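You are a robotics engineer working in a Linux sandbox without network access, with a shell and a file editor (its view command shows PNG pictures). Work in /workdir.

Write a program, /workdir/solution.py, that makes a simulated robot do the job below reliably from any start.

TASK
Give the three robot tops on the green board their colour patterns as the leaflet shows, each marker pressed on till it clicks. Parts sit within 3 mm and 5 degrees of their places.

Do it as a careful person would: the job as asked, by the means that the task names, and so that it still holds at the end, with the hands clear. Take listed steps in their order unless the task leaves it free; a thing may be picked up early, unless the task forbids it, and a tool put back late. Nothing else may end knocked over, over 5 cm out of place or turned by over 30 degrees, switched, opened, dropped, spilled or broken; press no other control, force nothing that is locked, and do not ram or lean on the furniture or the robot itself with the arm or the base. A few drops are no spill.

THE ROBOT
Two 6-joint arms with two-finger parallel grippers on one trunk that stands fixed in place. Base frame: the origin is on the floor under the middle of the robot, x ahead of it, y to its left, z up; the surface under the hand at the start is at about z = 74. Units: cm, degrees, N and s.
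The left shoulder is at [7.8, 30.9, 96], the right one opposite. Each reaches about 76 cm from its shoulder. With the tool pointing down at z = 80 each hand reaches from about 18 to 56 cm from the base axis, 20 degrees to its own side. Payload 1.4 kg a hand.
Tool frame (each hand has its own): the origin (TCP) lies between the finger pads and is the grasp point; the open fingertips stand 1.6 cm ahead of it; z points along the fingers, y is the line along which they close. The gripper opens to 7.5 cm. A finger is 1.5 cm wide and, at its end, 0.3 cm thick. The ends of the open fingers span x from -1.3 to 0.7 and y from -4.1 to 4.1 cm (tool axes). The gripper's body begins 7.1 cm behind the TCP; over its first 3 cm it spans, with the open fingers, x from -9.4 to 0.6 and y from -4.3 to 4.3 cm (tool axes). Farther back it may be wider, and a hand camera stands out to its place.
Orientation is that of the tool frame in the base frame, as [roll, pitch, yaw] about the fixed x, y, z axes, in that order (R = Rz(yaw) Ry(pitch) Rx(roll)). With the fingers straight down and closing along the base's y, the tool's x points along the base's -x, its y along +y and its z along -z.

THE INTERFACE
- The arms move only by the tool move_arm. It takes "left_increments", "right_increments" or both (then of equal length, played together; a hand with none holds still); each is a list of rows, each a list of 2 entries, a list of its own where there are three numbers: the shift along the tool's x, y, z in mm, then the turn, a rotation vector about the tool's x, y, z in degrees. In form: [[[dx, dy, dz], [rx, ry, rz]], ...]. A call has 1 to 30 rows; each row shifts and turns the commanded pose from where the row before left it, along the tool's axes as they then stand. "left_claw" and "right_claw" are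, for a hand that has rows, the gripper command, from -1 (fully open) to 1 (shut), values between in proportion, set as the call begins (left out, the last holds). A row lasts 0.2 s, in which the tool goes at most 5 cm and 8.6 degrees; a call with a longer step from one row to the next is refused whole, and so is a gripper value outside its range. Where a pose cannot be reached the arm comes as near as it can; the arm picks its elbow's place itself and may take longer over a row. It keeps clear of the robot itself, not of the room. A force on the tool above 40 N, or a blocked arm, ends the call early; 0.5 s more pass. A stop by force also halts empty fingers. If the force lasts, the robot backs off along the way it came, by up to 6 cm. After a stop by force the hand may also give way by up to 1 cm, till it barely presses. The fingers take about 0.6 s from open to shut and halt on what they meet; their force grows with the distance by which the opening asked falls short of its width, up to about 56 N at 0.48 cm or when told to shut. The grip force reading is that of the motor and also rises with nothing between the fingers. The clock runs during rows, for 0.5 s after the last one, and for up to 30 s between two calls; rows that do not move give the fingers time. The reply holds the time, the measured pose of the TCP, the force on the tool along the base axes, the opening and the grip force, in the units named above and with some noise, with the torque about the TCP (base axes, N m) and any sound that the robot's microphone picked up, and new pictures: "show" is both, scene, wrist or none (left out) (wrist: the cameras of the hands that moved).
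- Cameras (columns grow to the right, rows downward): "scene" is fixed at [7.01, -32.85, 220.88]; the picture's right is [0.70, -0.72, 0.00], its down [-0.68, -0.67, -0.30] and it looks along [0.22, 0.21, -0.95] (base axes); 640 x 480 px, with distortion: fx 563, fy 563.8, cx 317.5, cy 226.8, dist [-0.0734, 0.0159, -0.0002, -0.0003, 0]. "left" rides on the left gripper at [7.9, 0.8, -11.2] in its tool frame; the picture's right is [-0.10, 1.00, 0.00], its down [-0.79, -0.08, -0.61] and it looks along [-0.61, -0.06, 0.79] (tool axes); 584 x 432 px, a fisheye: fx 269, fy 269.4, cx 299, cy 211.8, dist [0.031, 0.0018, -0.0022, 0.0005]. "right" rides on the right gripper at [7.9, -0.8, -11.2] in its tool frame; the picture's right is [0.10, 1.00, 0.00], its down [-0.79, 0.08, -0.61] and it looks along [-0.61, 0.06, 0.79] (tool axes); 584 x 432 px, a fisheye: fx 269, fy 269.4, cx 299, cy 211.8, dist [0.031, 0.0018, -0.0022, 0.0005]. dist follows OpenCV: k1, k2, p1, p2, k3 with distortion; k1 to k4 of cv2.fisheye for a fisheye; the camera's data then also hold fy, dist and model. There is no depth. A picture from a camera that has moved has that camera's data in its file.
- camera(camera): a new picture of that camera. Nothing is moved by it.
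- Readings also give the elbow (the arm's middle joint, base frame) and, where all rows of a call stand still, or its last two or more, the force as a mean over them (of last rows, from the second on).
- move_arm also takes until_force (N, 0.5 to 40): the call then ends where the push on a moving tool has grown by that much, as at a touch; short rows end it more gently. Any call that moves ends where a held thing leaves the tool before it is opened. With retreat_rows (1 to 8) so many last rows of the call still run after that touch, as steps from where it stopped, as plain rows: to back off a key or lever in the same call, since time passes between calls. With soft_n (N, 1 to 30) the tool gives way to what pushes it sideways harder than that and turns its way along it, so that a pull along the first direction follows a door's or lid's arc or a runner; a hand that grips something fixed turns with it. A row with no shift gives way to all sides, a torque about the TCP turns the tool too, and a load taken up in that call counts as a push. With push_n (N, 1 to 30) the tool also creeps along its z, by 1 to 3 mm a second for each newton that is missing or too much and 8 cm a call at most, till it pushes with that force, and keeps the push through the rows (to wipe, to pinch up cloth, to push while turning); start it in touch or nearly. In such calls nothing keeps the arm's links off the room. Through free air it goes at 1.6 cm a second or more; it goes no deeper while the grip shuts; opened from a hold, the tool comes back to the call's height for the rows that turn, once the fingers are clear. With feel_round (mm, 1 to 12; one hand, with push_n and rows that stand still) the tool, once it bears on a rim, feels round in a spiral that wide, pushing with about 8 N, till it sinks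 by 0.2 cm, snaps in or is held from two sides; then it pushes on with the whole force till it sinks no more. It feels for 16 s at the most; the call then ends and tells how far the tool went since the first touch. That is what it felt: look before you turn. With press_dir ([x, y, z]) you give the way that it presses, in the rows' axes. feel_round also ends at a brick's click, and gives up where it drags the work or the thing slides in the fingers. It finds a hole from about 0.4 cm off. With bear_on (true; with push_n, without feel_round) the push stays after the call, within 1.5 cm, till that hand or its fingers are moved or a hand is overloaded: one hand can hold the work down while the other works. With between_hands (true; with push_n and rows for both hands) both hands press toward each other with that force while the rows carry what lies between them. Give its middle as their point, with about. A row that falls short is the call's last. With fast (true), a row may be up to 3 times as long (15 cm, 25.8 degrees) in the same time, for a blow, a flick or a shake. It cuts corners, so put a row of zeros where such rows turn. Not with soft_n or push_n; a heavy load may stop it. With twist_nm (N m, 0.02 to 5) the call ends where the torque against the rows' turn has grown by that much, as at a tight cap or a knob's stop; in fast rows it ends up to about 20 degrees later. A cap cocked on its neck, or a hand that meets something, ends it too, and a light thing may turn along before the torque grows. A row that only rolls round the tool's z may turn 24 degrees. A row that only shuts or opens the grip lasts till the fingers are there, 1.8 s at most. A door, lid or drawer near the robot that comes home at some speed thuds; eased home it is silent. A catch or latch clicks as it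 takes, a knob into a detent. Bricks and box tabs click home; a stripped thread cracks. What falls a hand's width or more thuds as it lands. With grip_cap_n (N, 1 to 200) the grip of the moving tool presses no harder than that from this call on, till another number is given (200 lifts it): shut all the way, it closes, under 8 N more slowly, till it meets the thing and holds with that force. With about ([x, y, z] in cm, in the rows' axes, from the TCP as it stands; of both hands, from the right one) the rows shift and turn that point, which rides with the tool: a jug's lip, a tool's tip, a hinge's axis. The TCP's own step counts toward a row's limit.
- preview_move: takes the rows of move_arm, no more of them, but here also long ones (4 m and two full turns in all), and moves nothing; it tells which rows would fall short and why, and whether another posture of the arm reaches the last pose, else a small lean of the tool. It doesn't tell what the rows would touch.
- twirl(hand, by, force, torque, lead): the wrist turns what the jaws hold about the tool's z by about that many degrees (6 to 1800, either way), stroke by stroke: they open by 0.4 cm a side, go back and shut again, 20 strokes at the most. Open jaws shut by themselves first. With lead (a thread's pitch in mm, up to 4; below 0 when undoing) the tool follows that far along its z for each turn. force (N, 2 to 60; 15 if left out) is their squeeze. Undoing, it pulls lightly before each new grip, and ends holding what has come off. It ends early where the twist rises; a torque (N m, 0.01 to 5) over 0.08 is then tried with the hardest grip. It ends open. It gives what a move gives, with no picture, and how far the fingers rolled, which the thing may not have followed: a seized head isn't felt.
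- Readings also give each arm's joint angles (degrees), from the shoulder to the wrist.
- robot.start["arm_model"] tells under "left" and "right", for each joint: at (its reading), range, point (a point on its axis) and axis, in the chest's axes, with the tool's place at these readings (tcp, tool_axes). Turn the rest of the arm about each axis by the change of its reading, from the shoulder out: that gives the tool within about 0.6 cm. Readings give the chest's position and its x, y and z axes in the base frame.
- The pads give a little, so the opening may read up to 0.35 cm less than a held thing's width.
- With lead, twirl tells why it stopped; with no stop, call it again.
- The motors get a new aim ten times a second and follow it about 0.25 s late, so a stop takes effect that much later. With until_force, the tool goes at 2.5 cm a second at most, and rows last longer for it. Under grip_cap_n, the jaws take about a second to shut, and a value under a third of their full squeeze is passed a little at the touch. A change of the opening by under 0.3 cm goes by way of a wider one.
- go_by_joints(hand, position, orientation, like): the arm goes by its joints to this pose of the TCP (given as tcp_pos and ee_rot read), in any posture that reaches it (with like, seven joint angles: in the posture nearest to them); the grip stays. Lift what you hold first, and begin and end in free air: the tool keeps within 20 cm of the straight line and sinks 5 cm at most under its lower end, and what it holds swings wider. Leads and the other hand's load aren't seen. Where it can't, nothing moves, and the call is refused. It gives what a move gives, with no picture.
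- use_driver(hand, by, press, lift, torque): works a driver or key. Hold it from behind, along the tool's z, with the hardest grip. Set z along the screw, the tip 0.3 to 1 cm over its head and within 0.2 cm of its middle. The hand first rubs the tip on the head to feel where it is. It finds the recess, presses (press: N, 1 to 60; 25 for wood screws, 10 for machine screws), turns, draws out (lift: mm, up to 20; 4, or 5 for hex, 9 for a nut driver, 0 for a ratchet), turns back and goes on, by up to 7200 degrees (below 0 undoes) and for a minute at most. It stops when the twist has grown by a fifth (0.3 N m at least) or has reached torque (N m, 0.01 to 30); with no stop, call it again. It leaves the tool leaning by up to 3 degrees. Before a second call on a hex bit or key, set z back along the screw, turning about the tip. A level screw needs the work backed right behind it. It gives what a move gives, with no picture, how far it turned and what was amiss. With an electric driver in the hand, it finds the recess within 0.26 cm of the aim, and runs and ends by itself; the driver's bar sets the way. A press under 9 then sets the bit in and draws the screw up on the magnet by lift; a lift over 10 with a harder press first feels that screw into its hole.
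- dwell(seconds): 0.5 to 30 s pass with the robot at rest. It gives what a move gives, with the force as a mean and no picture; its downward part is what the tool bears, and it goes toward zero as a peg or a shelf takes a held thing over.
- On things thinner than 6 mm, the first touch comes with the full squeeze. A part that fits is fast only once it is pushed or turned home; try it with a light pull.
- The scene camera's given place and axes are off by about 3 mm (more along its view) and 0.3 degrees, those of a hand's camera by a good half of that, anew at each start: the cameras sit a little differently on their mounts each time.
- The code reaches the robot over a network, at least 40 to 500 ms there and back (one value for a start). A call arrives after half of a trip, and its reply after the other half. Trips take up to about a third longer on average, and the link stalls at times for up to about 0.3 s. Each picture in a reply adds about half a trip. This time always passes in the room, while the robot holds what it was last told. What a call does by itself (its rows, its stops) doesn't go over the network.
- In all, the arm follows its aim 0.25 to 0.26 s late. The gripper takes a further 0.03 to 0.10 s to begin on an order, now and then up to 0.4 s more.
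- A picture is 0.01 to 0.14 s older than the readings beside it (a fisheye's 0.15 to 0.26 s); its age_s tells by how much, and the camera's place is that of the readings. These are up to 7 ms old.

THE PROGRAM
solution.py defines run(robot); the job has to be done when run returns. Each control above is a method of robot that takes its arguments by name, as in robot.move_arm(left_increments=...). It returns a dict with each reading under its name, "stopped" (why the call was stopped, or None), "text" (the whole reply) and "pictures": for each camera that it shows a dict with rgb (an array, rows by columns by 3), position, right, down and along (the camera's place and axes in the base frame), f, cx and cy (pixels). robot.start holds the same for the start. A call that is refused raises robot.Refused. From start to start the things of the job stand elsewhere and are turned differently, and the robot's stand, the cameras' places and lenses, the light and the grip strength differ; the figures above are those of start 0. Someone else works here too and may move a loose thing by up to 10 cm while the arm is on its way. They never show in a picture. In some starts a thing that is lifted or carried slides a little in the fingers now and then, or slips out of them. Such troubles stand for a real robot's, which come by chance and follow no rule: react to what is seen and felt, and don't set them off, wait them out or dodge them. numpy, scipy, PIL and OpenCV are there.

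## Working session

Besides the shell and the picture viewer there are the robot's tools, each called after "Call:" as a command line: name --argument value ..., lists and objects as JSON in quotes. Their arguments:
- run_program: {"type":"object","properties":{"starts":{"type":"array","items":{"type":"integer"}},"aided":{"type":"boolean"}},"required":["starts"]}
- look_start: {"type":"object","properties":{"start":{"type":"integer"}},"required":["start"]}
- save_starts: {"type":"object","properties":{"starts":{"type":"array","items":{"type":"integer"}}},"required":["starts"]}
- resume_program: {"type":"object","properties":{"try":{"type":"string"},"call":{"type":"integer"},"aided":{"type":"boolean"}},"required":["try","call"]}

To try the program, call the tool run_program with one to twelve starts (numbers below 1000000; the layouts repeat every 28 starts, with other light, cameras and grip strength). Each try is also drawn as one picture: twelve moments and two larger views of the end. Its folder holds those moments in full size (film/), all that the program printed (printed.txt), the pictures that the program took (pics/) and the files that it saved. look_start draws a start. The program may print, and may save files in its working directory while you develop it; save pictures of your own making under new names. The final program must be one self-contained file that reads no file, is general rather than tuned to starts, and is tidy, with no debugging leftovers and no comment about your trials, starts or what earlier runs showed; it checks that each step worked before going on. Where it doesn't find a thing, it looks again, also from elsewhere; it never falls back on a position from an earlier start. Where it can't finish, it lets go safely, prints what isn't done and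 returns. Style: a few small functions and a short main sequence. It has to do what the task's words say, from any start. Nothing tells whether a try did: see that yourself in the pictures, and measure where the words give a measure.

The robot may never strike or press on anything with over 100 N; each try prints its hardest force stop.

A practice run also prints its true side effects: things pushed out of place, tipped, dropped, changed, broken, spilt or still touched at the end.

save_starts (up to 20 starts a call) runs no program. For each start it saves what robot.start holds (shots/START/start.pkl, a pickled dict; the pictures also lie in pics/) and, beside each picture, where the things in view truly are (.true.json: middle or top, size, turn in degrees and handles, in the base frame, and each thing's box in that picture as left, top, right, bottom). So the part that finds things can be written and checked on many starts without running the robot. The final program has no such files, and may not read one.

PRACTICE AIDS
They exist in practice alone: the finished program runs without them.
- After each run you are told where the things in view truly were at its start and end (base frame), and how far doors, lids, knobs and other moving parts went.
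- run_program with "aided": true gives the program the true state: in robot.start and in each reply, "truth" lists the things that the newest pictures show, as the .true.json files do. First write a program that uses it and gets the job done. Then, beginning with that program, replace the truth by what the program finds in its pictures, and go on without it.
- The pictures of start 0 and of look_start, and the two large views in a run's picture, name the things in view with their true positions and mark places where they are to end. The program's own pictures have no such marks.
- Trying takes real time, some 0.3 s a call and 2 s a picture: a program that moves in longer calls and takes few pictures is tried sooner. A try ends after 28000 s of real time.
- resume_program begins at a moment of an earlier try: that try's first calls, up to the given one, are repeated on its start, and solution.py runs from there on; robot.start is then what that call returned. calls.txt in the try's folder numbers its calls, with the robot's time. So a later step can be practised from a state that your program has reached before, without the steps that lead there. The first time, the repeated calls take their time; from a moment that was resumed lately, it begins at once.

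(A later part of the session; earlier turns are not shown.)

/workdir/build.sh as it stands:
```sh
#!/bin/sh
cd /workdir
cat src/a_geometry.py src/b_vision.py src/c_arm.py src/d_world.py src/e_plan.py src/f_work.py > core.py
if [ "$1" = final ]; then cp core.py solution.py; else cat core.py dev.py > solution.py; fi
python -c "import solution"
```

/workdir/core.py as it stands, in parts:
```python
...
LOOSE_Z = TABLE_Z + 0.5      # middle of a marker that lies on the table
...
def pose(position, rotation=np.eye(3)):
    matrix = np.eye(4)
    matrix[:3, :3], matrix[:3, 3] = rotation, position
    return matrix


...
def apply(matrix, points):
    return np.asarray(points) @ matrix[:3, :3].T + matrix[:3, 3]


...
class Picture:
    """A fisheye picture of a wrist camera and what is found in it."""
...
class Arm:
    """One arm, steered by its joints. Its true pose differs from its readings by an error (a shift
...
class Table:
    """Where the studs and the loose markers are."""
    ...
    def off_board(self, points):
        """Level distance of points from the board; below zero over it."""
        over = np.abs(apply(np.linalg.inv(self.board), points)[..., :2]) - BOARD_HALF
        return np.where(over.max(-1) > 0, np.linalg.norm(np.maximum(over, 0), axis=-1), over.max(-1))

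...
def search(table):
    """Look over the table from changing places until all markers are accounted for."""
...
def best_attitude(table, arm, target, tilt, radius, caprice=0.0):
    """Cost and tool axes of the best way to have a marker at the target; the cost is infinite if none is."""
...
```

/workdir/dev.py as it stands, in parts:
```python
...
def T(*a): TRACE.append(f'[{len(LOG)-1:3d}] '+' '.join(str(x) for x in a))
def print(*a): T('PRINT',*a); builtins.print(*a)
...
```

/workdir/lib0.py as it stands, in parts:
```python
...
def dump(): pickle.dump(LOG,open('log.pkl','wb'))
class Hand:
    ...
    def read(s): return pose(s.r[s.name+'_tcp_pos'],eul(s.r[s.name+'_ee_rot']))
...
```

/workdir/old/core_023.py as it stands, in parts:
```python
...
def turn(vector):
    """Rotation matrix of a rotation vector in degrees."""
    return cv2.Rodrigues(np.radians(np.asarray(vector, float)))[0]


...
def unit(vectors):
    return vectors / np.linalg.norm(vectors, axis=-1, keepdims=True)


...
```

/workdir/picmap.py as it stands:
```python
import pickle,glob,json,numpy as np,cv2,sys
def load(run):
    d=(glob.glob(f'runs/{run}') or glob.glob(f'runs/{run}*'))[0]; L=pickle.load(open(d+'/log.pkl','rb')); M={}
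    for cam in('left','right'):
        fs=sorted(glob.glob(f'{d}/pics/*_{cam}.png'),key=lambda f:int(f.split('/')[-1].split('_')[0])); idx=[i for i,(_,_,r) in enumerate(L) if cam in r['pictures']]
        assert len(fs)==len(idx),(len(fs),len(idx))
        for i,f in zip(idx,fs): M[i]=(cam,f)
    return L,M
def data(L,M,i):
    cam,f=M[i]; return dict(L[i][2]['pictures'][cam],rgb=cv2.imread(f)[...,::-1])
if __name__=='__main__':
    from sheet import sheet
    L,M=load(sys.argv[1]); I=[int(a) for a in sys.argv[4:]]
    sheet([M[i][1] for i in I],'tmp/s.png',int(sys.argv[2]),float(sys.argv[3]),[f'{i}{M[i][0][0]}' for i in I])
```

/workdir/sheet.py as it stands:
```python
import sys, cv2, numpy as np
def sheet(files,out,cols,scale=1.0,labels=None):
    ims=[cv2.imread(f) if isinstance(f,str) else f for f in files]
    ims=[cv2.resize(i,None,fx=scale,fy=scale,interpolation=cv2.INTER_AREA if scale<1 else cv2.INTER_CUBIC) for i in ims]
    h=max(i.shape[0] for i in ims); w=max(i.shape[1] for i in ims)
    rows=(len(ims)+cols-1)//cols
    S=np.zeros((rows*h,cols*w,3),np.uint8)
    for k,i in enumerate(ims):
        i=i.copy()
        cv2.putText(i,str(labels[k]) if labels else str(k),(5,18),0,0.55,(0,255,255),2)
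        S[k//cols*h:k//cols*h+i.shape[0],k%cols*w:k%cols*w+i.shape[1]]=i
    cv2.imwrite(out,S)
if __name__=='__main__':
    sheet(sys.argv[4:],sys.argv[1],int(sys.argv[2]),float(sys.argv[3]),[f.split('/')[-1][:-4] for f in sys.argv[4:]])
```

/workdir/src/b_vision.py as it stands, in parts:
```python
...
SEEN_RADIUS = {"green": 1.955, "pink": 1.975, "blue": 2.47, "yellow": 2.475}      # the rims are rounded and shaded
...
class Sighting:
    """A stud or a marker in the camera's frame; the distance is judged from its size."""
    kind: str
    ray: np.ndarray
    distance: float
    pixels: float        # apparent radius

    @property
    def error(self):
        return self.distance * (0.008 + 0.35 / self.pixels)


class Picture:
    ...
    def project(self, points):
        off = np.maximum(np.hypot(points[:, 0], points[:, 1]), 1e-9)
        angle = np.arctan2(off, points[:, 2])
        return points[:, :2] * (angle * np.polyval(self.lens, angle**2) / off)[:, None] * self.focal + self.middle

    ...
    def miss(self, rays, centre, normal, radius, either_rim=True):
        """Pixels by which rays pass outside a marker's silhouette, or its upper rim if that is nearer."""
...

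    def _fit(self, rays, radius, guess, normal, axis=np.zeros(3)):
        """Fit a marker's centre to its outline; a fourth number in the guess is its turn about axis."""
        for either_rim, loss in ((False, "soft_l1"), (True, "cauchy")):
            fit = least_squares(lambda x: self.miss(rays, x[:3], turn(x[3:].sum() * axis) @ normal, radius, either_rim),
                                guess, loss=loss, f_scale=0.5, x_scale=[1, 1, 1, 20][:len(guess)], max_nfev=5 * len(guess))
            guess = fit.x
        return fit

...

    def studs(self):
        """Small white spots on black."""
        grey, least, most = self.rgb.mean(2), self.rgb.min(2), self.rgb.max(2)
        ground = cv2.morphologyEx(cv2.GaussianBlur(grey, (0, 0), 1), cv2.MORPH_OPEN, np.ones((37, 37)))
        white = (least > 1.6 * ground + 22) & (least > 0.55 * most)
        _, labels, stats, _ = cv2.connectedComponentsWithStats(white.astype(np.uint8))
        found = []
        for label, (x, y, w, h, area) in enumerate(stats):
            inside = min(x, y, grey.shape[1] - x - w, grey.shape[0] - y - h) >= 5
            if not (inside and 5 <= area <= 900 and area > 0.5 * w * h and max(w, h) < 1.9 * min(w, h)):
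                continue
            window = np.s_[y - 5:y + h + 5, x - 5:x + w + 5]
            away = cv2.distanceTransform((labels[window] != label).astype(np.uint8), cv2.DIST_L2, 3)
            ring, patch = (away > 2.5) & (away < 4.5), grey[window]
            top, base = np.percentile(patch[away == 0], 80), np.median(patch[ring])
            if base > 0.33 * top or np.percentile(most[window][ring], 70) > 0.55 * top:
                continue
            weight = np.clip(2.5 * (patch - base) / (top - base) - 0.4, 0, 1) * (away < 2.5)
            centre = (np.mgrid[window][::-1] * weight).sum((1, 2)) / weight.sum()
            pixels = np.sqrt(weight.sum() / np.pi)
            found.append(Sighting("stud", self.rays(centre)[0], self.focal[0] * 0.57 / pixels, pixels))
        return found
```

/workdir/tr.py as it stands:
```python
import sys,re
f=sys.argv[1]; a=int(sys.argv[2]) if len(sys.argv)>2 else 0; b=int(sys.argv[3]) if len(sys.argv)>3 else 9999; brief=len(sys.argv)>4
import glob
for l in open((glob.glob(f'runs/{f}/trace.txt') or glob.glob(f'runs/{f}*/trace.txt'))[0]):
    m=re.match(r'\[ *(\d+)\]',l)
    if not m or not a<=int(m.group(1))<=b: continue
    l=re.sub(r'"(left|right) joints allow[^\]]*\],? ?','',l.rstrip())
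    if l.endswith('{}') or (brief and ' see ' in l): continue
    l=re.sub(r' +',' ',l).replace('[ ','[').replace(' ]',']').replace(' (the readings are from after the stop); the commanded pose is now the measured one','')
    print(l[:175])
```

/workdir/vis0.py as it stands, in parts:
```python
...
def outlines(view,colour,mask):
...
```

```bash
cd /workdir && python tr.py 024_start9 378 470 | grep -v "appr \|see r fix .* w 0\.\|see l fix .* w 0\." | cut -c1-165 | head -50; python tr.py 024_start16 294 420 | grep "PRINT\|pick\|DROP\|draw\|true.*7[5-7]\.[0-9]\] [0-9][0-9]" | cut -c1-165 | head -30
```

```text
[378] DROP at [37.94 4.09 80.86] 6 11
[378] PRINT Setback: the held thing left the tool.
[378] set_down
[380] PRINT Setback: the marker is not between the fingers.
[380] search {'green': 1, 'pink': 0, 'blue': 0, 'yellow': 0}
[382] pick right green [33.89 4.09 75.33] tilt 20 t=1152.4
[384] see r fix 12 shown 3 jump 0.49 w 5.81 m [33.89 4.09 75.33] e 1.46 UNSEEN off [0.01 -0.25 2.38] F [-2.71, -4.52, 1.0] true [33.5, 4.1, 75.4] 28
[384] PRINT Setback: a green marker is not where it was.
[384] search {'green': 1, 'pink': 0, 'blue': 0, 'yellow': 0}
[386] pick left green [33.7 3.81 75.81] tilt 20 t=1148.2
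[388] see l fix 18 shown 5 jump 0.07 w 5.79 m [33.7 3.81 75.81] e 1.28 UNSEEN off [0.09 0.06 2.69] F [-3.23, 3.43, 0.89] true [33.5, 4.1, 75.4] 28
[388] PRINT Setback: a green marker is not where it was.
[388] search {'green': 1, 'pink': 0, 'blue': 0, 'yellow': 0}
[391] pick left green [33.84 3.93 75.39] tilt 20 t=1182.5
[393] see l fix 17 shown 4 jump 0.02 w 5.79 m [33.84 3.93 75.39] e 1.44 UNSEEN off [0.03 0.06 2.92] F [-3.4, 3.48, 0.72] true [33.5, 4.1, 75.4] 28
[393] PRINT Setback: a green marker is not where it was.
[393] search {'green': 1, 'pink': 0, 'blue': 0, 'yellow': 0}
[396] pick left green [33.76 3.93 75.56] tilt 20 t=1204.6
[398] see l fix 17 shown 5 jump 0.02 w 5.79 m [33.76 3.93 75.56] e 1.65 UNSEEN off [-0.07 0.08 2.96] F [-3.48, 3.0, 0.66] true [33.5, 4.1, 75.4] 28
[398] PRINT Setback: a green marker is not where it was.
[398] search {'green': 1, 'pink': 0, 'blue': 0, 'yellow': 0}
[400] pick right green [33.83 4. 75.42] tilt 20 t=1230.3
[402] see r fix 14 shown 4 jump 0.50 w 5.86 m [33.83 4. 75.42] e 1.26 UNSEEN off [-0.31 -0.52 2.65] F [-2.78, -5.22, 0.78] true [33.5, 4.1, 75.4] 28
[402] PRINT Setback: a green marker is not where it was.
[402] search {'green': 1, 'pink': 0, 'blue': 0, 'yellow': 0}
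[403] pick right green [33.87 4.04 75.32] tilt 25 t=1241.1
[405] see r fix 12 shown 3 jump 0.69 w 5.84 m [33.87 4.04 75.32] e 1.40 UNSEEN off [-0.35 -0.68 2.54] F [-2.51, -4.68, 1.1] true [33.5, 4.1, 75.4] 28
[405] PRINT Setback: a green marker is not where it was.
[405] search {'green': 1, 'pink': 0, 'blue': 0, 'yellow': 0}
[406] pick right green [33.95 4.11 75.24] tilt 25 t=1250.9
[408] see r fix 16 shown 5 jump 0.68 w 5.76 m [33.95 4.11 75.24] e 1.33 UNSEEN off [-0.19 -0.7 2.74] F [-2.67, -4.94, 0.99] true [33.5, 4.1, 75.4] 28
[408] PRINT Setback: a green marker is not where it was.
[408] search {'green': 1, 'pink': 0, 'blue': 0, 'yellow': 0}
[410] pick left green [33.89 4.08 75.3] tilt 12 t=1225.7
[412] see l fix 18 shown 6 jump 0.08 w 5.79 m [33.5 4.03 75.89] e 0.31 off [0.49 0.12 2.45] F [-4.02, 2.91, 0.78] true [33.5, 4.1, 75.4] 28
[415] ground -0.98
[417] fit near left of the middle top [41.58 6.41 76.4]
[419] see l fix 15 shown 4 jump 0.04 w 3.88 held [-0.16 -0.04 1.02] t -10.8 sc 1.006 off [0.09 -0.14 1.79] F [-5.54, 2.96, 0.71] true [41.4, 6.3, 78.1] 28
[422] press
[423] see l fix 17 shown 6 jump 0.22 w 3.88 held [-0.13 -0.02 0.96] t -10.8 sc 1.006 off [-0.03 0.01 0.44] F [-3.0, 1.39, 3.24] true [41.3, 6.5, 76.6] 6
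[424] see l fix 17 shown 6 jump 0.08 w 3.88 held [-0.12 -0.02 0.95] t -10.8 sc 1.006 off [-0.05 0.02 0.44] F [-4.11, 1.99, 6.64] true [41.3, 6.5, 76.6] 6
[425] see l fix 17 shown 6 jump 0.07 w 3.88 held [-0.13 -0.03 0.97] t -10.8 sc 1.006 off [-0.06 0.02 0.41] F [-2.06, 1.05, 11.03] true [41.3, 6.5, 76.6] 6
[428] press
[429] see l fix 17 shown 6 jump 0.10 w 3.88 held [-0.12 -0.03 0.97] t -10.8 sc 1.006 off [-0.03 0.01 0.42] F [-5.56, 2.82, 4.03] true [41.3, 6.5, 76.6] 6
[430] see l fix 17 shown 5 jump 0.08 w 3.88 held [-0.12 -0.02 0.96] t -10.8 sc 1.006 off [-0.05 0.04 0.42] F [1.55, -1.54, 8.47] true [41.3, 6.5, 76.6] 5
[431] see l fix 17 shown 6 jump 0.08 w 3.88 held [-0.13 -0.02 0.97] t -10.8 sc 1.006 off [-0.07 0.04 0.39] F [3.73, -3.07, 11.61] true [41.3, 6.5, 76.6] 5
[433] press
[434] see l fix 17 shown 5 jump 0.14 w 3.88 held [-0.12 -0.02 0.98] t -10.8 sc 1.006 off [-0.13 0.19 0.76] F [-2.44, 1.41, 4.4] true [41.2, 6.7, 76.9] 5
[436] press
[437] see l fix 17 shown 6 jump 0.04 w 3.88 held [-0.17 -0.03 1.04] t -10.8 sc 1.011 off [-0.03 -0.02 0.32] F [-4.18, 2.74, 3.69] true [41.3, 6.5, 76.6] 5
[294] DROP at [51.19 -22.79 80.5] 7 9
[294] PRINT Setback: the held thing left the tool.
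[296] PRINT Setback: the marker is not between the fingers.
[297] pick right pink [52.63 -23.54 74.82] tilt 12 t=945.4
[304] PRINT Setback: the marker is not between the fingers.
[306] pick right pink [53.2 -20.65 75.31] tilt 12 t=973.7
[308] see r fix 8 shown 1 jump 0.38 w 5.78 m [52.7 -20.54 75.86] e 0.31 off [0.6 -0.51 2.61] F [-7.08, -1.55, 0.5] true [52.5, -21.0, 76.1] 10
[319] pick right pink [30.54 -9.8 74.49] tilt 12 t=1038.7
[331] DROP at [41.69 -16.2 80.94] 9 14
[331] PRINT Setback: the held thing left the tool.
[333] PRINT Setback: the marker is not between the fingers.
[343] pick right pink [37.55 -47.64 74.49] tilt 12 t=1108.3
[368] pick right pink [28.82 -56.69 74.5] tilt 12 t=1182.7
[392] pick right green [35.69 -55.49 74.5] tilt 12 t=1249.6
[417] PRINT Setback: no pink marker is found.
```

```bash
cd /workdir && python - <<'E'
from picmap import *
from sheet import sheet
fs=[];ls=[]
for r,i in (('024_start21',148),('024_start21',154),('024_start9',384),('024_start3',60),('024_start3',57),('024_start7',660)):
    L,M=load(r); i=min(M,key=lambda k:abs(k-i)); fs.append(M[i][1]); ls.append(f'{r[4:]}:{i}')
sheet(fs,'tmp/s.png',3,0.8,ls)
E
```

```text
(no output)
```

View /workdir/tmp/s.png

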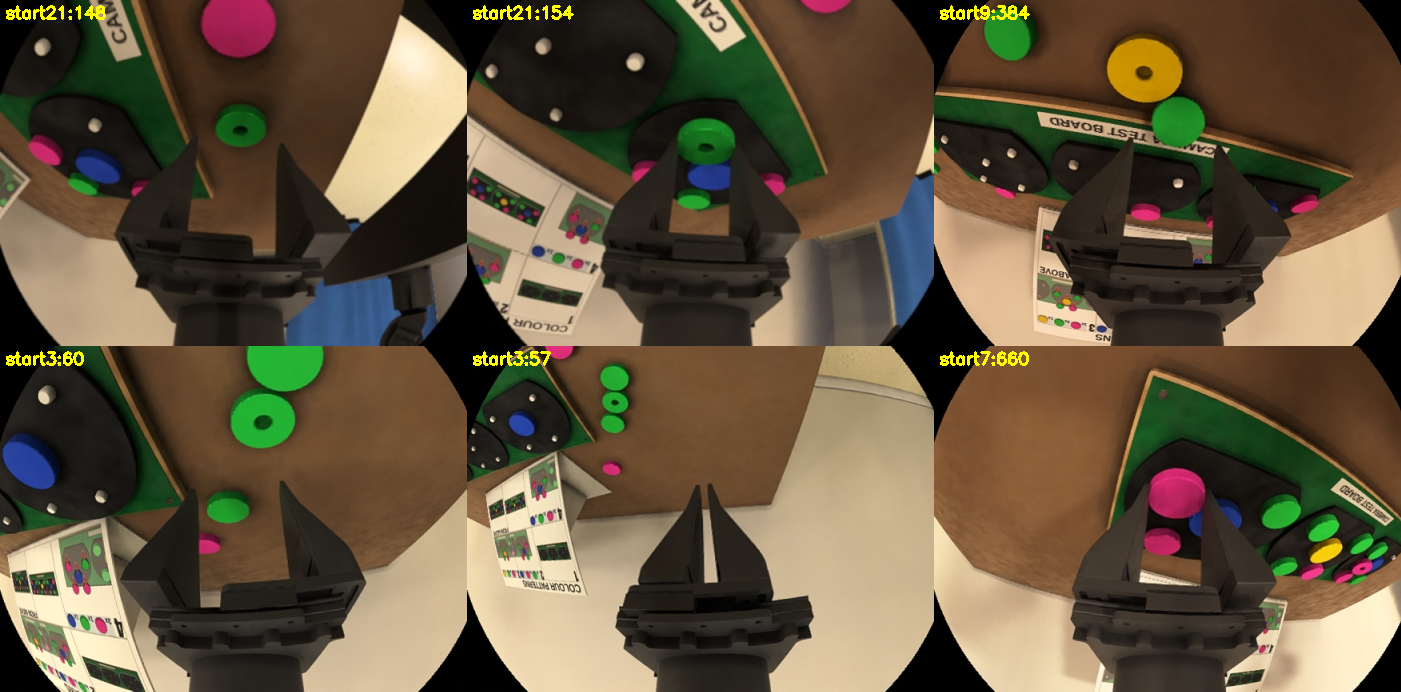

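```bash
cd /workdir && cat > an47.py <<'E'
import re,glob,sys,pickle,numpy as np
for d in sorted(sum([glob.glob(f'runs/{p}_*') for p in sys.argv[1:]],[])):
    L=pickle.load(open(d+'/log.pkl','rb')); s=int(d.split('start')[1])
    tr=open(d+'/trace.txt').read()
    b=np.array(re.search(r'board \[([^\]]*)\]',tr).group(1).split(),float)
    firstpick=int(re.search(r'\[ *(\d+)\] pick',tr).group(1))
    lets=[int(x) for x in re.findall(r'\[ *(\d+)\] (?:set_down|draw_near)',tr)]
    seen=[]
    for j,(n,k,r) in enumerate(L):
        for t in r.get('truth') or []:
            if 'marker' not in t['name'] or abs(t['centre'][2]-74.5)>0.05: continue
            c=np.array(t['centre'][:2])
            if not any(np.linalg.norm(c-o)<1.0 for o,_,_ in seen): seen.append([c,j,j])
            else: min(seen,key=lambda o:np.linalg.norm(c-o[0]))[2]=j
    for c,j0,j1 in seen:
        if j0>firstpick and not any(0<j0-l<12 for l in lets):
            src=[(o,a,e) for o,a,e in seen if e<j0 and np.linalg.norm(o-c)<10.5 and j0-e<25]
            if not src: continue
            o=max(src,key=lambda x:x[2]); oth=[np.linalg.norm(x-c) for x,a,e in seen if a<j0<=e]
            over=np.abs(c-b)-[10,28]
            print(d[5:],'call',j0,o[0],'->',c,'by',round(np.linalg.norm(o[0]-c),1),'nearest',round(min(oth,default=99),1),'board gap',round(np.linalg.norm(np.maximum(over,0)),1))
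E
python an47.py 019 020 023 024 2>&1 | grep -v "^024" ; python tr.py 024_start16 0 999 | grep -B3 -A3 "no room" | cut -c1-160 | head -20; python - <<'E'
import pickle,numpy as np
L=pickle.load(open('/workdir/tmp/layouts.pkl','rb')); print(type(L)); k=list(L)[0] if isinstance(L,dict) else 0; print(L[k])
E
```

```text
019_start8 call 8 [49.5 23.8] -> [54.6 27.2] by 6.1 nearest 13.5 board gap 9.5
020_start30 call 29 [36.4 50.6] -> [43.3 46.5] by 8.0 nearest 11.3 board gap 12.6
020_start32 call 10 [34.2 31. ] -> [39.3 34.6] by 6.2 nearest 9.0 board gap 10.7
020_start37 call 152 [28.7 -9.1] -> [27.6 -0.8] by 8.4 nearest 20.4 board gap 7.6
023_start28 call 246 [ 45.4 -41.8] -> [ 49.8 -46.1] by 6.2 nearest 12.6 board gap 9.8
023_start47 call 25 [47.2 21.8] -> [48.9 23. ] by 2.1 nearest 12.2 board gap 9.5
023_start47 call 26 [48.9 23. ] -> [54.8 27.2] by 7.2 nearest 10.0 board gap 13.7
023_start48 call 8 [57.9 38.7] -> [57.  37.7] by 1.3 nearest 10.5 board gap 9.1
023_start48 call 9 [57.  37.7] -> [53.3 33.8] by 5.4 nearest 11.0 board gap 4.9
023_start58 call 85 [29.7 15. ] -> [32.3  5.5] by 9.8 nearest 11.0 board gap 7.9
[193] search {'green': 1, 'pink': 0, 'blue': 0, 'yellow': 0}
[194] see r fix 18 shown 8 jump 0.31 w 0.6
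[194] draw_near green [34.87 -10.44 77.64]
[194] PRINT Setback: there is no room to grip a green marker.
[194] draw_near green [34.87 -10.44 77.64]
[194] PRINT Setback: there is no room to grip a green marker.
[194] pick right green [60.96 -39.41 74.49] tilt 20 t=596.0
[196] appr free z 77.49 miss [-0.04 -0.27 -0.05] F [-9.25, 2.0, 0.56]
[196] see r fix 5 shown 3 jump 0.47 w 5.79 m [60.99 -39.45 74.5] e 0.15 off [-0.17 -0.09 3.38] F [-9.25, 2.0, 0.56] true [60.6, -39.9, 74.5] 0
<class 'dict'>
((49.5, np.float64(-8.125)), [('yellow', array([35.6, -8.8, 74.5])), ('blue', array([34.2, 16.6, 74.5])), ('green', array([32.1,  5.9, 74.5])), ('green', array([39.2, 33.2, 74.5])), ('green', array([ 37.5, -26.9,  74.5])), ('green', array([ 36.8, -19.5,  74.5])), ('pink', array([47.2, 22.2, 74.5])), ('green', array([ 37.5, -43.5,  74.5])), ('pink', array([ 45.4, -41.8,  74.5])), ('green', array([59.7, 32. , 74.5])), ('pink', array([ 32.1, -57.7,  74.5])), ('blue', array([ 53.2, -42.1,  74.5])), ('pink', array([56.9, 24. , 74.5])), ('pink', array([ 66. , -39. ,  74.5])), ('pink', array([62.6,  7.8, 74.5]))])
```

```bash
cd /workdir && cat replay.py show.py; nproc; free -g | head -2
```

```text
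"""python replay.py core_file run : replays a logged run through the program and stores what each observation knew"""
import sys,pickle,copy,importlib.util,numpy as np
from picmap import load,data
spec=importlib.util.spec_from_file_location('core',sys.argv[1]); core=importlib.util.module_from_spec(spec); sys.modules['core']=core; spec.loader.exec_module(core)
class Fake:
    def __init__(s,run):
        s.L,s.M=load(run); s.i=0; s.start=s.reply(0)
    def reply(s,i):
        r=dict(s.L[i][2]); import cv2,glob
        if i==0:
            d=s.M[max(s.M)][1].rsplit('/',1)[0]
            r['pictures']={c:dict(r['pictures'][c],rgb=cv2.imread(f'{d}/000_{c}.png')[...,::-1]) for c in('left','right')}
        elif i in s.M: r['pictures']={s.M[i][0]:data(s.L,s.M,i)}
        return r
    def move_arm(s,**k):
        s.i+=1; old=s.L[s.i][1]
        assert old.keys()==k.keys(),(s.i,old.keys(),k.keys())
        return s.reply(s.i)
for run in sys.argv[2:]:
    core.CHANCE=np.random.default_rng(0); R=Fake(run); OUT=[]
    if not hasattr(core,'_obs'): core._obs=core.Table.observe
    def observe(t,arm):
        before=copy.deepcopy(arm.held); e0=arm.error.copy(); loose=[(m.colour,m.centre.copy(),m.error) for m in t.loose]
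        shown=core._obs(t,arm)
        OUT.append(dict(i=R.i,arm=arm.name,before=before and vars(before),held=arm.held and dict(vars(arm.held)),tool=arm.tool,mount=arm.mount,fix=arm.fix,scale=dict(arm.scale),e0=e0,error=arm.error.copy(),joints=arm.joints,
            board=t.board,filled=[s.filled for s in t.slots],loose=loose,truth=arm.reply.get('truth'),width=arm.width,caller=sys._getframe(2).f_code.co_name+'/'+sys._getframe(1).f_code.co_name))
        return shown
    core.Table.observe=observe
    core.run(R); print(run,R.i,len(R.L)-1,len(OUT)); pickle.dump(OUT,open(f'tmp/obs_{run}.pkl','wb'))
"""python show.py cols run:idx ... : pictures with what is detected (circles) and expected (crosses) -> tmp/s.png"""
import sys,pickle,os,numpy as np,cv2
from core import *
from picmap import load,data
ims=[]; cache={}
for a in sys.argv[2:]:
    run,i=a.split(':'); i=int(i)
    if run not in cache: cache[run]=(*load(run),{o['i']:o for o in pickle.load(open(f'tmp/obs_{run}.pkl','rb'))} if os.path.exists(f'tmp/obs_{run}.pkl') else {})
    L,M,O=cache[run]; P=Picture(data(L,M,i)); o=O.get(i); cam=o['tool']@o['mount'] if o else P.pose
    im=np.ascontiguousarray(np.clip(P.rgb[...,::-1]*1.3,0,255).astype(np.uint8))
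    for c,os_ in P.outlines.items():
        for r in os_:
            for u in P.project(r): im[int(round(u[1]))%432,int(round(u[0]))%584]=(255,255,0)
    for s in P.markers(cam[2,:3])+P.studs():
        u=P.project(s.ray[None])[0]; cv2.circle(im,tuple(np.round(u).astype(int)),int(s.pixels)+4,(0,0,255) if s.kind=='stud' else (255,255,255),1)
    if o:
        pts=apply(o['board'],np.c_[STUDS,np.where(o['filled'],SEATED_Z,STUD_Z)])
        for u in P.project(apply(np.linalg.inv(cam),pts)): cv2.drawMarker(im,tuple(np.round(u).astype(int)),(0,255,255),cv2.MARKER_CROSS,7)
        for c,p,e in o['loose']: cv2.drawMarker(im,tuple(np.round(P.project(apply(np.linalg.inv(cam),p[None]))[0]).astype(int)),(0,128,255),cv2.MARKER_TILTED_CROSS,7)
    cv2.putText(im,a+(f' fix {o["fix"]}' if o else ''),(5,425),0,.5,(255,255,255)); ims.append(im)
n=int(sys.argv[1])
while len(ims)%n: ims.append(0*ims[0])
cv2.imwrite('tmp/s.png',np.vstack([np.hstack(ims[k:k+n]) for k in range(0,len(ims),n)]))
2
               total        used        free      shared  buff/cache   available
Mem:               3           0           3           0           0           3
```

```bash
cd /workdir && cat plansim.py | head -30; cat > an48.py <<'E'
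import pickle,numpy as np,sys
from core import *
class R: start=pickle.load(open('shots/0/start.pkl','rb'))
arms=[Arm(R,'left'),Arm(R,'right')]
for bx,by in ((44.8,-4),(39.8,-4)):
    t=Table(pose([bx,by,0]),arms)
    print('board',bx,by,' S=steep(47) ok, N=-29 ok, B both, . none')
    for x in (68,64,60,56,50,44,38,34,30,26,22):
        row=''
        for y in range(56,-60,-4):
            p=np.array([x,y,LOOSE_Z])
            if t.off_board(p)<2.1: row+=' #'; continue
            s=min(best_attitude(t,a,p,47,2.0)[0] for a in arms)<np.inf; n=min(best_attitude(t,a,p,-29,2.0)[0] for a in arms)<np.inf
            row+=' '+'.SNB'[s+2*n]
        print(x,row)
E
python an48.py
```

```text
import pickle,time,sys,numpy as np
from core import *
np.set_printoptions(precision=0,suppress=True,linewidth=170)
LAY=pickle.load(open('tmp/layouts.pkl','rb'))
class R: start=pickle.load(open('shots/0/start.pkl','rb'))
for k in map(int,sys.argv[1:]):
    (bx,by),ms=LAY[k]; t0=time.time()
    arms=[Arm(R,'left'),Arm(R,'right')]; 
    for a in arms: a.error=np.array([-1.6,0,.3,-4,0,0.])
    T=Table(pose([bx,by,0]),arms); T.loose=[Marker(c,p,0.1) for c,p in ms]; log=[]
    for slot in T.slots:
        for it in range(5):
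            c=[m for m in T.loose if m.colour==slot.colour]
            if not c: log.append('none'); slot.filled=True; break
            m=max(c,key=lambda m:m.centre[1]-100*m.tries)
            try: arm,tilt,direct=choose_grip(T,m,slot,0)
            except Setback as e: log.append(f'FAIL{m.centre}'); m.tries+=1; continue
            cost,ax=best_attitude(T,arm,m.centre,tilt,RADIUS[m.colour]); T.loose.remove(m)
            if direct:
                c2=best_attitude(T,arm,slot.seat,tilt,RADIUS[m.colour])[0]
                log.append(f'{arm.name[0]}{tilt}'+(f'({cost:.0f}+{c2:.0f})' if cost+c2>10 else '')); slot.filled=True; break
            arm.held=Held(m.colour,grip_point(tilt),ax[2]); arm.joints=arm.joints_for(placed(ax,grip_point(tilt),m.centre))
            spot,_=choose_spot(T,arm,slot); arm.held=None; T.loose.append(Marker(m.colour,spot,.1))
            log.append(f'<{arm.name[0]}{tilt}({cost:.0f}) {m.centre[:2]}>{spot[:2]}>')
    print(k,(bx,round(by)),len(log),round(time.time()-t0),'s',*log,flush=True)
board 44.8 -4  S=steep(47) ok, N=-29 ok, B both, . none
68  S S S S S S S S S S S S S S . S S S S S S S S S S S S S S
64  S S S S S S S S S S S S S S S S S S S S S S S S S S S S S
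60  S S S S S S S S S S S S S S S S S S S S S S S S S S S S S
56  S S S S S B B B # # # # # # # # # # # # # # # B S S S S S
50  S B B B B B B B # # # # # # # # # # # # # # # B B B B B S
44  B B B B B B B B # # # # # # # # # # # # # # # B B B B B B
38  B B B B B B B B # # # # # # # # # # # # # # # B B B B B B
34  B B B B B B B B # # # # # # # # # # # # # # # B B B B B B
30  B B B B B B B B B B B B B B B B B B B B B B B B B B B B B
26  B B B B B B B B B B B B B B B B B B B B B B B B B B B B B
22  B B B B B N N N B B B B B B B B B B B B B N N N B B B B B
board 39.8 -4  S=steep(47) ok, N=-29 ok, B both, . none
68  S S S S S S S S S S S S S S . S S S S S S S S S S S S S S
64  S S S S S S S S S S S S S S S S S S S S S S S S S S S S S
60  S S S S S S S S S S S S S S S S S S S S S S S S S S S S S
56  S S S S S B B B B S S S S S S S S S S S B B B B S S S S S
50  S B B B B B B B # # # # # # # # # # # # # # # B B B B B S
44  B B B B B B B B # # # # # # # # # # # # # # # B B B B B B
38  B B B B B B B B # # # # # # # # # # # # # # # B B B B B B
34  B B B B B B B B # # # # # # # # # # # # # # # B B B B B B
30  B B B B B B B B # # # # # # # # # # # # # # # B B B B B B
26  B B B B B B B B B B B B B B B B B B B B B B B B B B B B B
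22  B B B B B N N N B B B B B B B B B B B B B N N N B B B B B
```

```bash
cd /workdir && cp -r src old/src_023 && python - <<'E'
def sub(f,a,b):
    s=open(f).read(); assert s.count(a)==1,(f,a,s.count(a)); open(f,'w').write(s.replace(a,b))
f='src/b_vision.py'
s=open(f).read()
old=s[s.index('    def _fit('):s.index('    def studs(')]
new='''    def _fit(self, rays, radius, centre, normal, axes=()):
        """Fit a marker's centre to its outline, and its turn about each of the given axes."""
        guess, axes = np.r_[centre, np.zeros(len(axes))], np.reshape(axes, (-1, 3))
        for either_rim, loss in ((False, "soft_l1"), (True, "cauchy")):
            fit = least_squares(lambda x: self.miss(rays, x[:3], turn(x[3:] @ axes) @ normal, radius, either_rim), guess,
                                loss=loss, f_scale=0.5, x_scale=[1, 1, 1] + [20] * len(axes), max_nfev=5 * len(guess))
            guess = fit.x
        return fit

    def _shows_hole(self, top, level):
        """Whether the middle of a marker's upper face is darker than all round it."""
        circle = np.c_[np.cos(np.arange(13)), np.sin(np.arange(13))] @ level
        inner, outer = (map_coordinates(self.rgb.max(2), self.project(top + size * circle).T[::-1], order=1)
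                        for size in (0.3, 1.2))
        return np.percentile(inner, 30) < 0.7 * outer.min()

    def _shapes(self, colour, rays, normal, closely):
        """The level marker that has this outline; on looking closely also one that leans, or some that touch."""
        radius, ray, level = SEEN_RADIUS[colour], unit(rays.mean(0)), np.linalg.svd([normal])[2][1:]
        centre = ray * radius / np.sin(np.percentile(np.arccos(np.clip(rays @ ray, -1, 1)), 92))
        if ray @ normal > -0.06 or np.linalg.norm(centre) > 75:
            return []
        for axes in ((), level)[:1 + closely]:
            fit = self._fit(rays, radius, centre, normal, axes)
            distance = np.linalg.norm(fit.x[:3])
            pixels, on_edge = self.focal[0] * radius / distance, np.abs(fit.fun) < 1.0
            if on_edge.mean() > (0.85 if len(axes) else 0.62) and on_edge.sum() > 2.6 * pixels:
                hole = self._shows_hole(fit.x[:3] + 0.5 * normal, level)
                return [Sighting(colour, fit.x[:3] / distance, distance, pixels, hole)]
        if not closely or len(rays) < 80:
            return []
        side = (rays - ray) @ np.linalg.svd(rays - rays.mean(0), full_matrices=False)[2][0] > 0
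        return [shape for part in (side, ~side) if part.sum() > 30 for shape in self._shapes(colour, rays[part], normal, True)]

    def markers(self, normal, closely=False):
        """The markers in the picture; normal is the way up."""
        return [shape for colour, outlines in self.outlines.items() for rays in outlines
                for shape in self._shapes(colour, rays, normal, closely)]

    def track(self, colour, centre, normal, axis):
        """Centre of a marker near the given one and its turn about axis, if plain; None if it isn't there."""
        radius, rays = SEEN_RADIUS[colour], np.vstack([np.zeros((0, 3))] + self.outlines[colour])
        rays = rays[rays @ unit(centre) > np.cos(1.7 * radius / np.linalg.norm(centre))]
        if len(rays) < 60:
            return None
        level, turned = (self._fit(rays, radius, centre, normal, axes) for axes in ((), [axis]))
        fit = turned if turned.cost < 0.8 * level.cost - 8 else level
        return (fit.x[:3], fit.x[3:].sum()) if (np.abs(fit.fun) < 1.0).sum() > 90 else None

'''
open(f,'w').write(s.replace(old,new))
sub(f,"    pixels: float        # apparent radius\n","    pixels: float        # apparent radius\n    hole: bool = False   # a marker that shows its hole is upside down\n")
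E
./build.sh && (python replay.py old/core_023.py 023_start28 023_start42 > tmp/r1.txt 2>&1 & python replay.py old/core_023.py 023_start47 023_start49 > tmp/r2.txt 2>&1; wait; cat tmp/r1.txt tmp/r2.txt)
```

```text
Setback: the marker is not between the fingers.
023_start28 302 302 88
023_start42 275 275 78
Setback: a green marker lies elsewhere than planned.
023_start47 276 276 77
023_start49 247 247 71
```

```bash
cd /workdir && cat > an49.py <<'E'
import sys,pickle,time,numpy as np
from core import *
from picmap import load,data
import core
rat=[]
def sh(self,top,level):
    circle=np.c_[np.cos(np.arange(13)),np.sin(np.arange(13))]@level
    inner,outer=(map_coordinates(self.rgb.max(2),self.project(top+size*circle).T[::-1],order=1) for size in (0.3,1.2))
    return np.percentile(inner,30)/max(outer.min(),1)
Picture._shows_hole=sh
out=[]
for run in sys.argv[2:]:
    L,M=load(run)
    try: O={o['i']:o for o in pickle.load(open(f'tmp/obs_{run}.pkl','rb'))}
    except Exception: O={}
    for i in (O or M):
        if i==0: continue
        T=[t for t in L[i][2]['truth'] if 'marker' in t['name']]
        if not T: continue
        if not O and not any(t['tilt']>15 and t['centre'][2]<77.5 for t in T) and 'start3' not in run: continue
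        if not O and i%3: continue
        P=Picture(data(L,M,i)); cam=O[i]['tool']@O[i]['mount'] if O else P.pose
        t0=time.time(); a=P.markers(cam[2,:3]); t1=time.time(); b=P.markers(cam[2,:3],True); t2=time.time()
        C=np.array([t['centre'] for t in T])
        for s in b:
            p=apply(cam,s.ray*s.distance); d=np.linalg.norm(C-p,axis=1); k=d.argmin()
            plain=any(np.allclose(s.ray,x.ray) for x in a)
            out.append((run,i,s.kind,plain,s.pixels,-(cam[:3,:3]@s.ray)[2],d[k],T[k]['tilt'],s.hole,p,t1-t0,t2-t1,bool(O)))
pickle.dump(out,open(sys.argv[1],'wb'))
E
(timeout 560 python an49.py tmp/a49_1.pkl 023_start28 023_start42 024_start9 024_start0 024_start7 & timeout 560 python an49.py tmp/a49_2.pkl 023_start47 023_start49 024_start21 024_start3; wait); python - <<'E'
import pickle,numpy as np
np.set_printoptions(precision=2,suppress=True,linewidth=170)
R=pickle.load(open('/workdir/tmp/a49_1.pkl','rb'))+pickle.load(open('/workdir/tmp/a49_2.pkl','rb'))
print(len(R),'time',np.mean([r[10] for r in R]),np.mean([r[11] for r in R]))
near=[r for r in R if r[6]<3.0]
for nm,sel in (('upright',[r for r in near if r[7]<40]),('flipped',[r for r in near if r[7]>140])):
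  for lo,hi in ((0,10),(10,14),(14,22),(22,99)):
    for e0,e1 in ((0,.5),(.5,1.01)):
        x=np.array([r[8] for r in sel if lo<=r[4]<hi and e0<=r[5]<e1])
        if len(x): print(nm,lo,hi,e0,len(x),np.percentile(x,[0,1,10,50,90,100]))
ex=[r for r in R if not r[3] and r[12]]
print('extra',len(ex),'of',sum(r[12] for r in R)); low=[r for r in ex if abs(r[9][2]-75.5)<3]
print('low',len(low),np.percentile([r[6] for r in low],[10,50,75,90,97,100]))
for r in low:
    if r[6]>3: print(r[:3],round(r[4]),round(r[5],2),r[9],round(r[6],1))
E
```

```text
Traceback (most recent call last):
  File "<stdin>", line 3, in <module>
FileNotFoundError: [Errno 2] No such file or directory: '/workdir/tmp/a49_2.pkl'
```

```bash
cd /workdir && ls -la tmp/a49*; export OMP_NUM_THREADS=1 OPENBLAS_NUM_THREADS=1; (python an49.py tmp/a49_2.pkl 023_start47 024_start21 > tmp/e1.txt 2>&1 &  python an49.py tmp/a49_3.pkl 023_start49 024_start3 > tmp/e2.txt 2>&1 ; wait); cat tmp/e1.txt tmp/e2.txt; cat > an50.py <<'E'
import pickle,glob,numpy as np
np.set_printoptions(precision=2,suppress=True,linewidth=170)
R=sum([pickle.load(open(f,'rb')) for f in glob.glob('/workdir/tmp/a49_*.pkl')],[])
print(len(R),'time',np.mean([r[10] for r in R]),np.mean([r[11] for r in R]))
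near=[r for r in R if r[6]<3.0]
for nm,sel in (('upright',[r for r in near if r[7]<40]),('flipped',[r for r in near if r[7]>140])):
  for lo,hi in ((0,10),(10,14),(14,22),(22,999)):
    for e0,e1 in ((0,.5),(.5,1.01)):
        x=np.array([r[8] for r in sel if lo<=r[4]<hi and e0<=r[5]<e1])
        if len(x): print(nm,lo,hi,e0,len(x),np.percentile(x,[0,1,10,50,90,100]))
ex=[r for r in R if not r[3] and r[12]]
print('extra',len(ex),'of',sum(r[12] for r in R)); low=[r for r in ex if abs(r[9][2]-75.5)<3]
print('low',len(low),np.percentile([r[6] for r in low],[10,50,75,90,97,100]))
for r in low:
    if r[6]>3: print(r[:3],round(r[4]),round(r[5],2),r[9],round(r[6],1))
E
python an50.py | head -60
```

```text
-rw-r--r-- 1 agent agent 388143 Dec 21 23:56 tmp/a49_1.pkl
5467 time 0.9978030993512371 1.427820641880653
upright 0 10 0 34 [  0.     0.     1.04   1.07   1.11 252.34]
upright 0 10 0.5 58 [1.01 1.01 1.01 1.03 1.08 1.13]
upright 10 14 0 289 [  0.     1.     1.02   1.05   1.18 224.02]
upright 10 14 0.5 347 [  0.38   0.42   1.01   1.02   1.03 250.15]
upright 14 22 0 917 [  0.     0.     1.01   1.02   1.63 254.95]
upright 14 22 0.5 614 [  0.     1.     1.01   1.02   1.07 253.24]
upright 22 999 0 315 [  0.     0.14   1.01   1.03   2.9  221.82]
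upright 22 999 0.5 1380 [  0.     0.99   1.01   1.04   1.43 254.9 ]
flipped 0 10 0.5 10 [0.34 0.34 0.37 0.46 0.61 0.63]
flipped 10 14 0 5 [0.64 0.64 0.66 0.73 0.81 0.83]
flipped 10 14 0.5 25 [0.24 0.24 0.29 0.41 0.61 1.01]
flipped 14 22 0 3 [0.33 0.33 0.39 0.63 1.51 1.72]
flipped 14 22 0.5 22 [0.   0.04 0.21 0.3  1.23 1.78]
flipped 22 999 0 1 [0.32 0.32 0.32 0.32 0.32 0.32]
flipped 22 999 0.5 152 [ 0.12  0.15  0.22  0.42  0.61 11.67]
extra 121 of 2380
low 26 [ 0.46  1.    3.61 19.48 35.06 58.41]
('023_start49', 179, 'blue') 13 0.28 [46.87 21.19 74.16] 5.3
('023_start28', 115, 'pink') 7 0.09 [118.98  -7.17  77.37] 58.4
('023_start42', 79, 'green') 8 0.23 [ 62.24 -31.15  72.61] 8.5
('023_start42', 144, 'pink') 11 0.26 [ 56.79 -38.55  74.  ] 3.3
('023_start42', 162, 'green') 9 0.14 [59.52 43.44 75.11] 27.3
('023_start42', 174, 'yellow') 24 0.6 [49.58 -7.56 72.77] 3.7
('023_start42', 195, 'green') 10 0.24 [55.98 29.76 72.9 ] 13.7
('023_start42', 200, 'blue') 14 0.3 [16.41 15.85 74.73] 25.3
```

```bash
cd /workdir && python - <<'E'
import pickle,glob,numpy as np
R=sum([pickle.load(open(f,'rb')) for f in glob.glob('/workdir/tmp/a49_*.pkl')],[])
fp=[r for r in R if r[12] and 0<r[8]<0.8]
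print(len(fp),[(r[0][9:],r[1],r[2],r[3],round(r[4]),round(r[5],2),round(r[6],1),round(float(r[8]),2)) for r in fp][:30])
E
```

```text
2 [('42', 22, 'pink', True, 20, np.float64(0.64), np.float64(0.5), 0.03), ('42', 79, 'green', False, 12, np.float64(0.7), np.float64(21.2), 0.06)]
```

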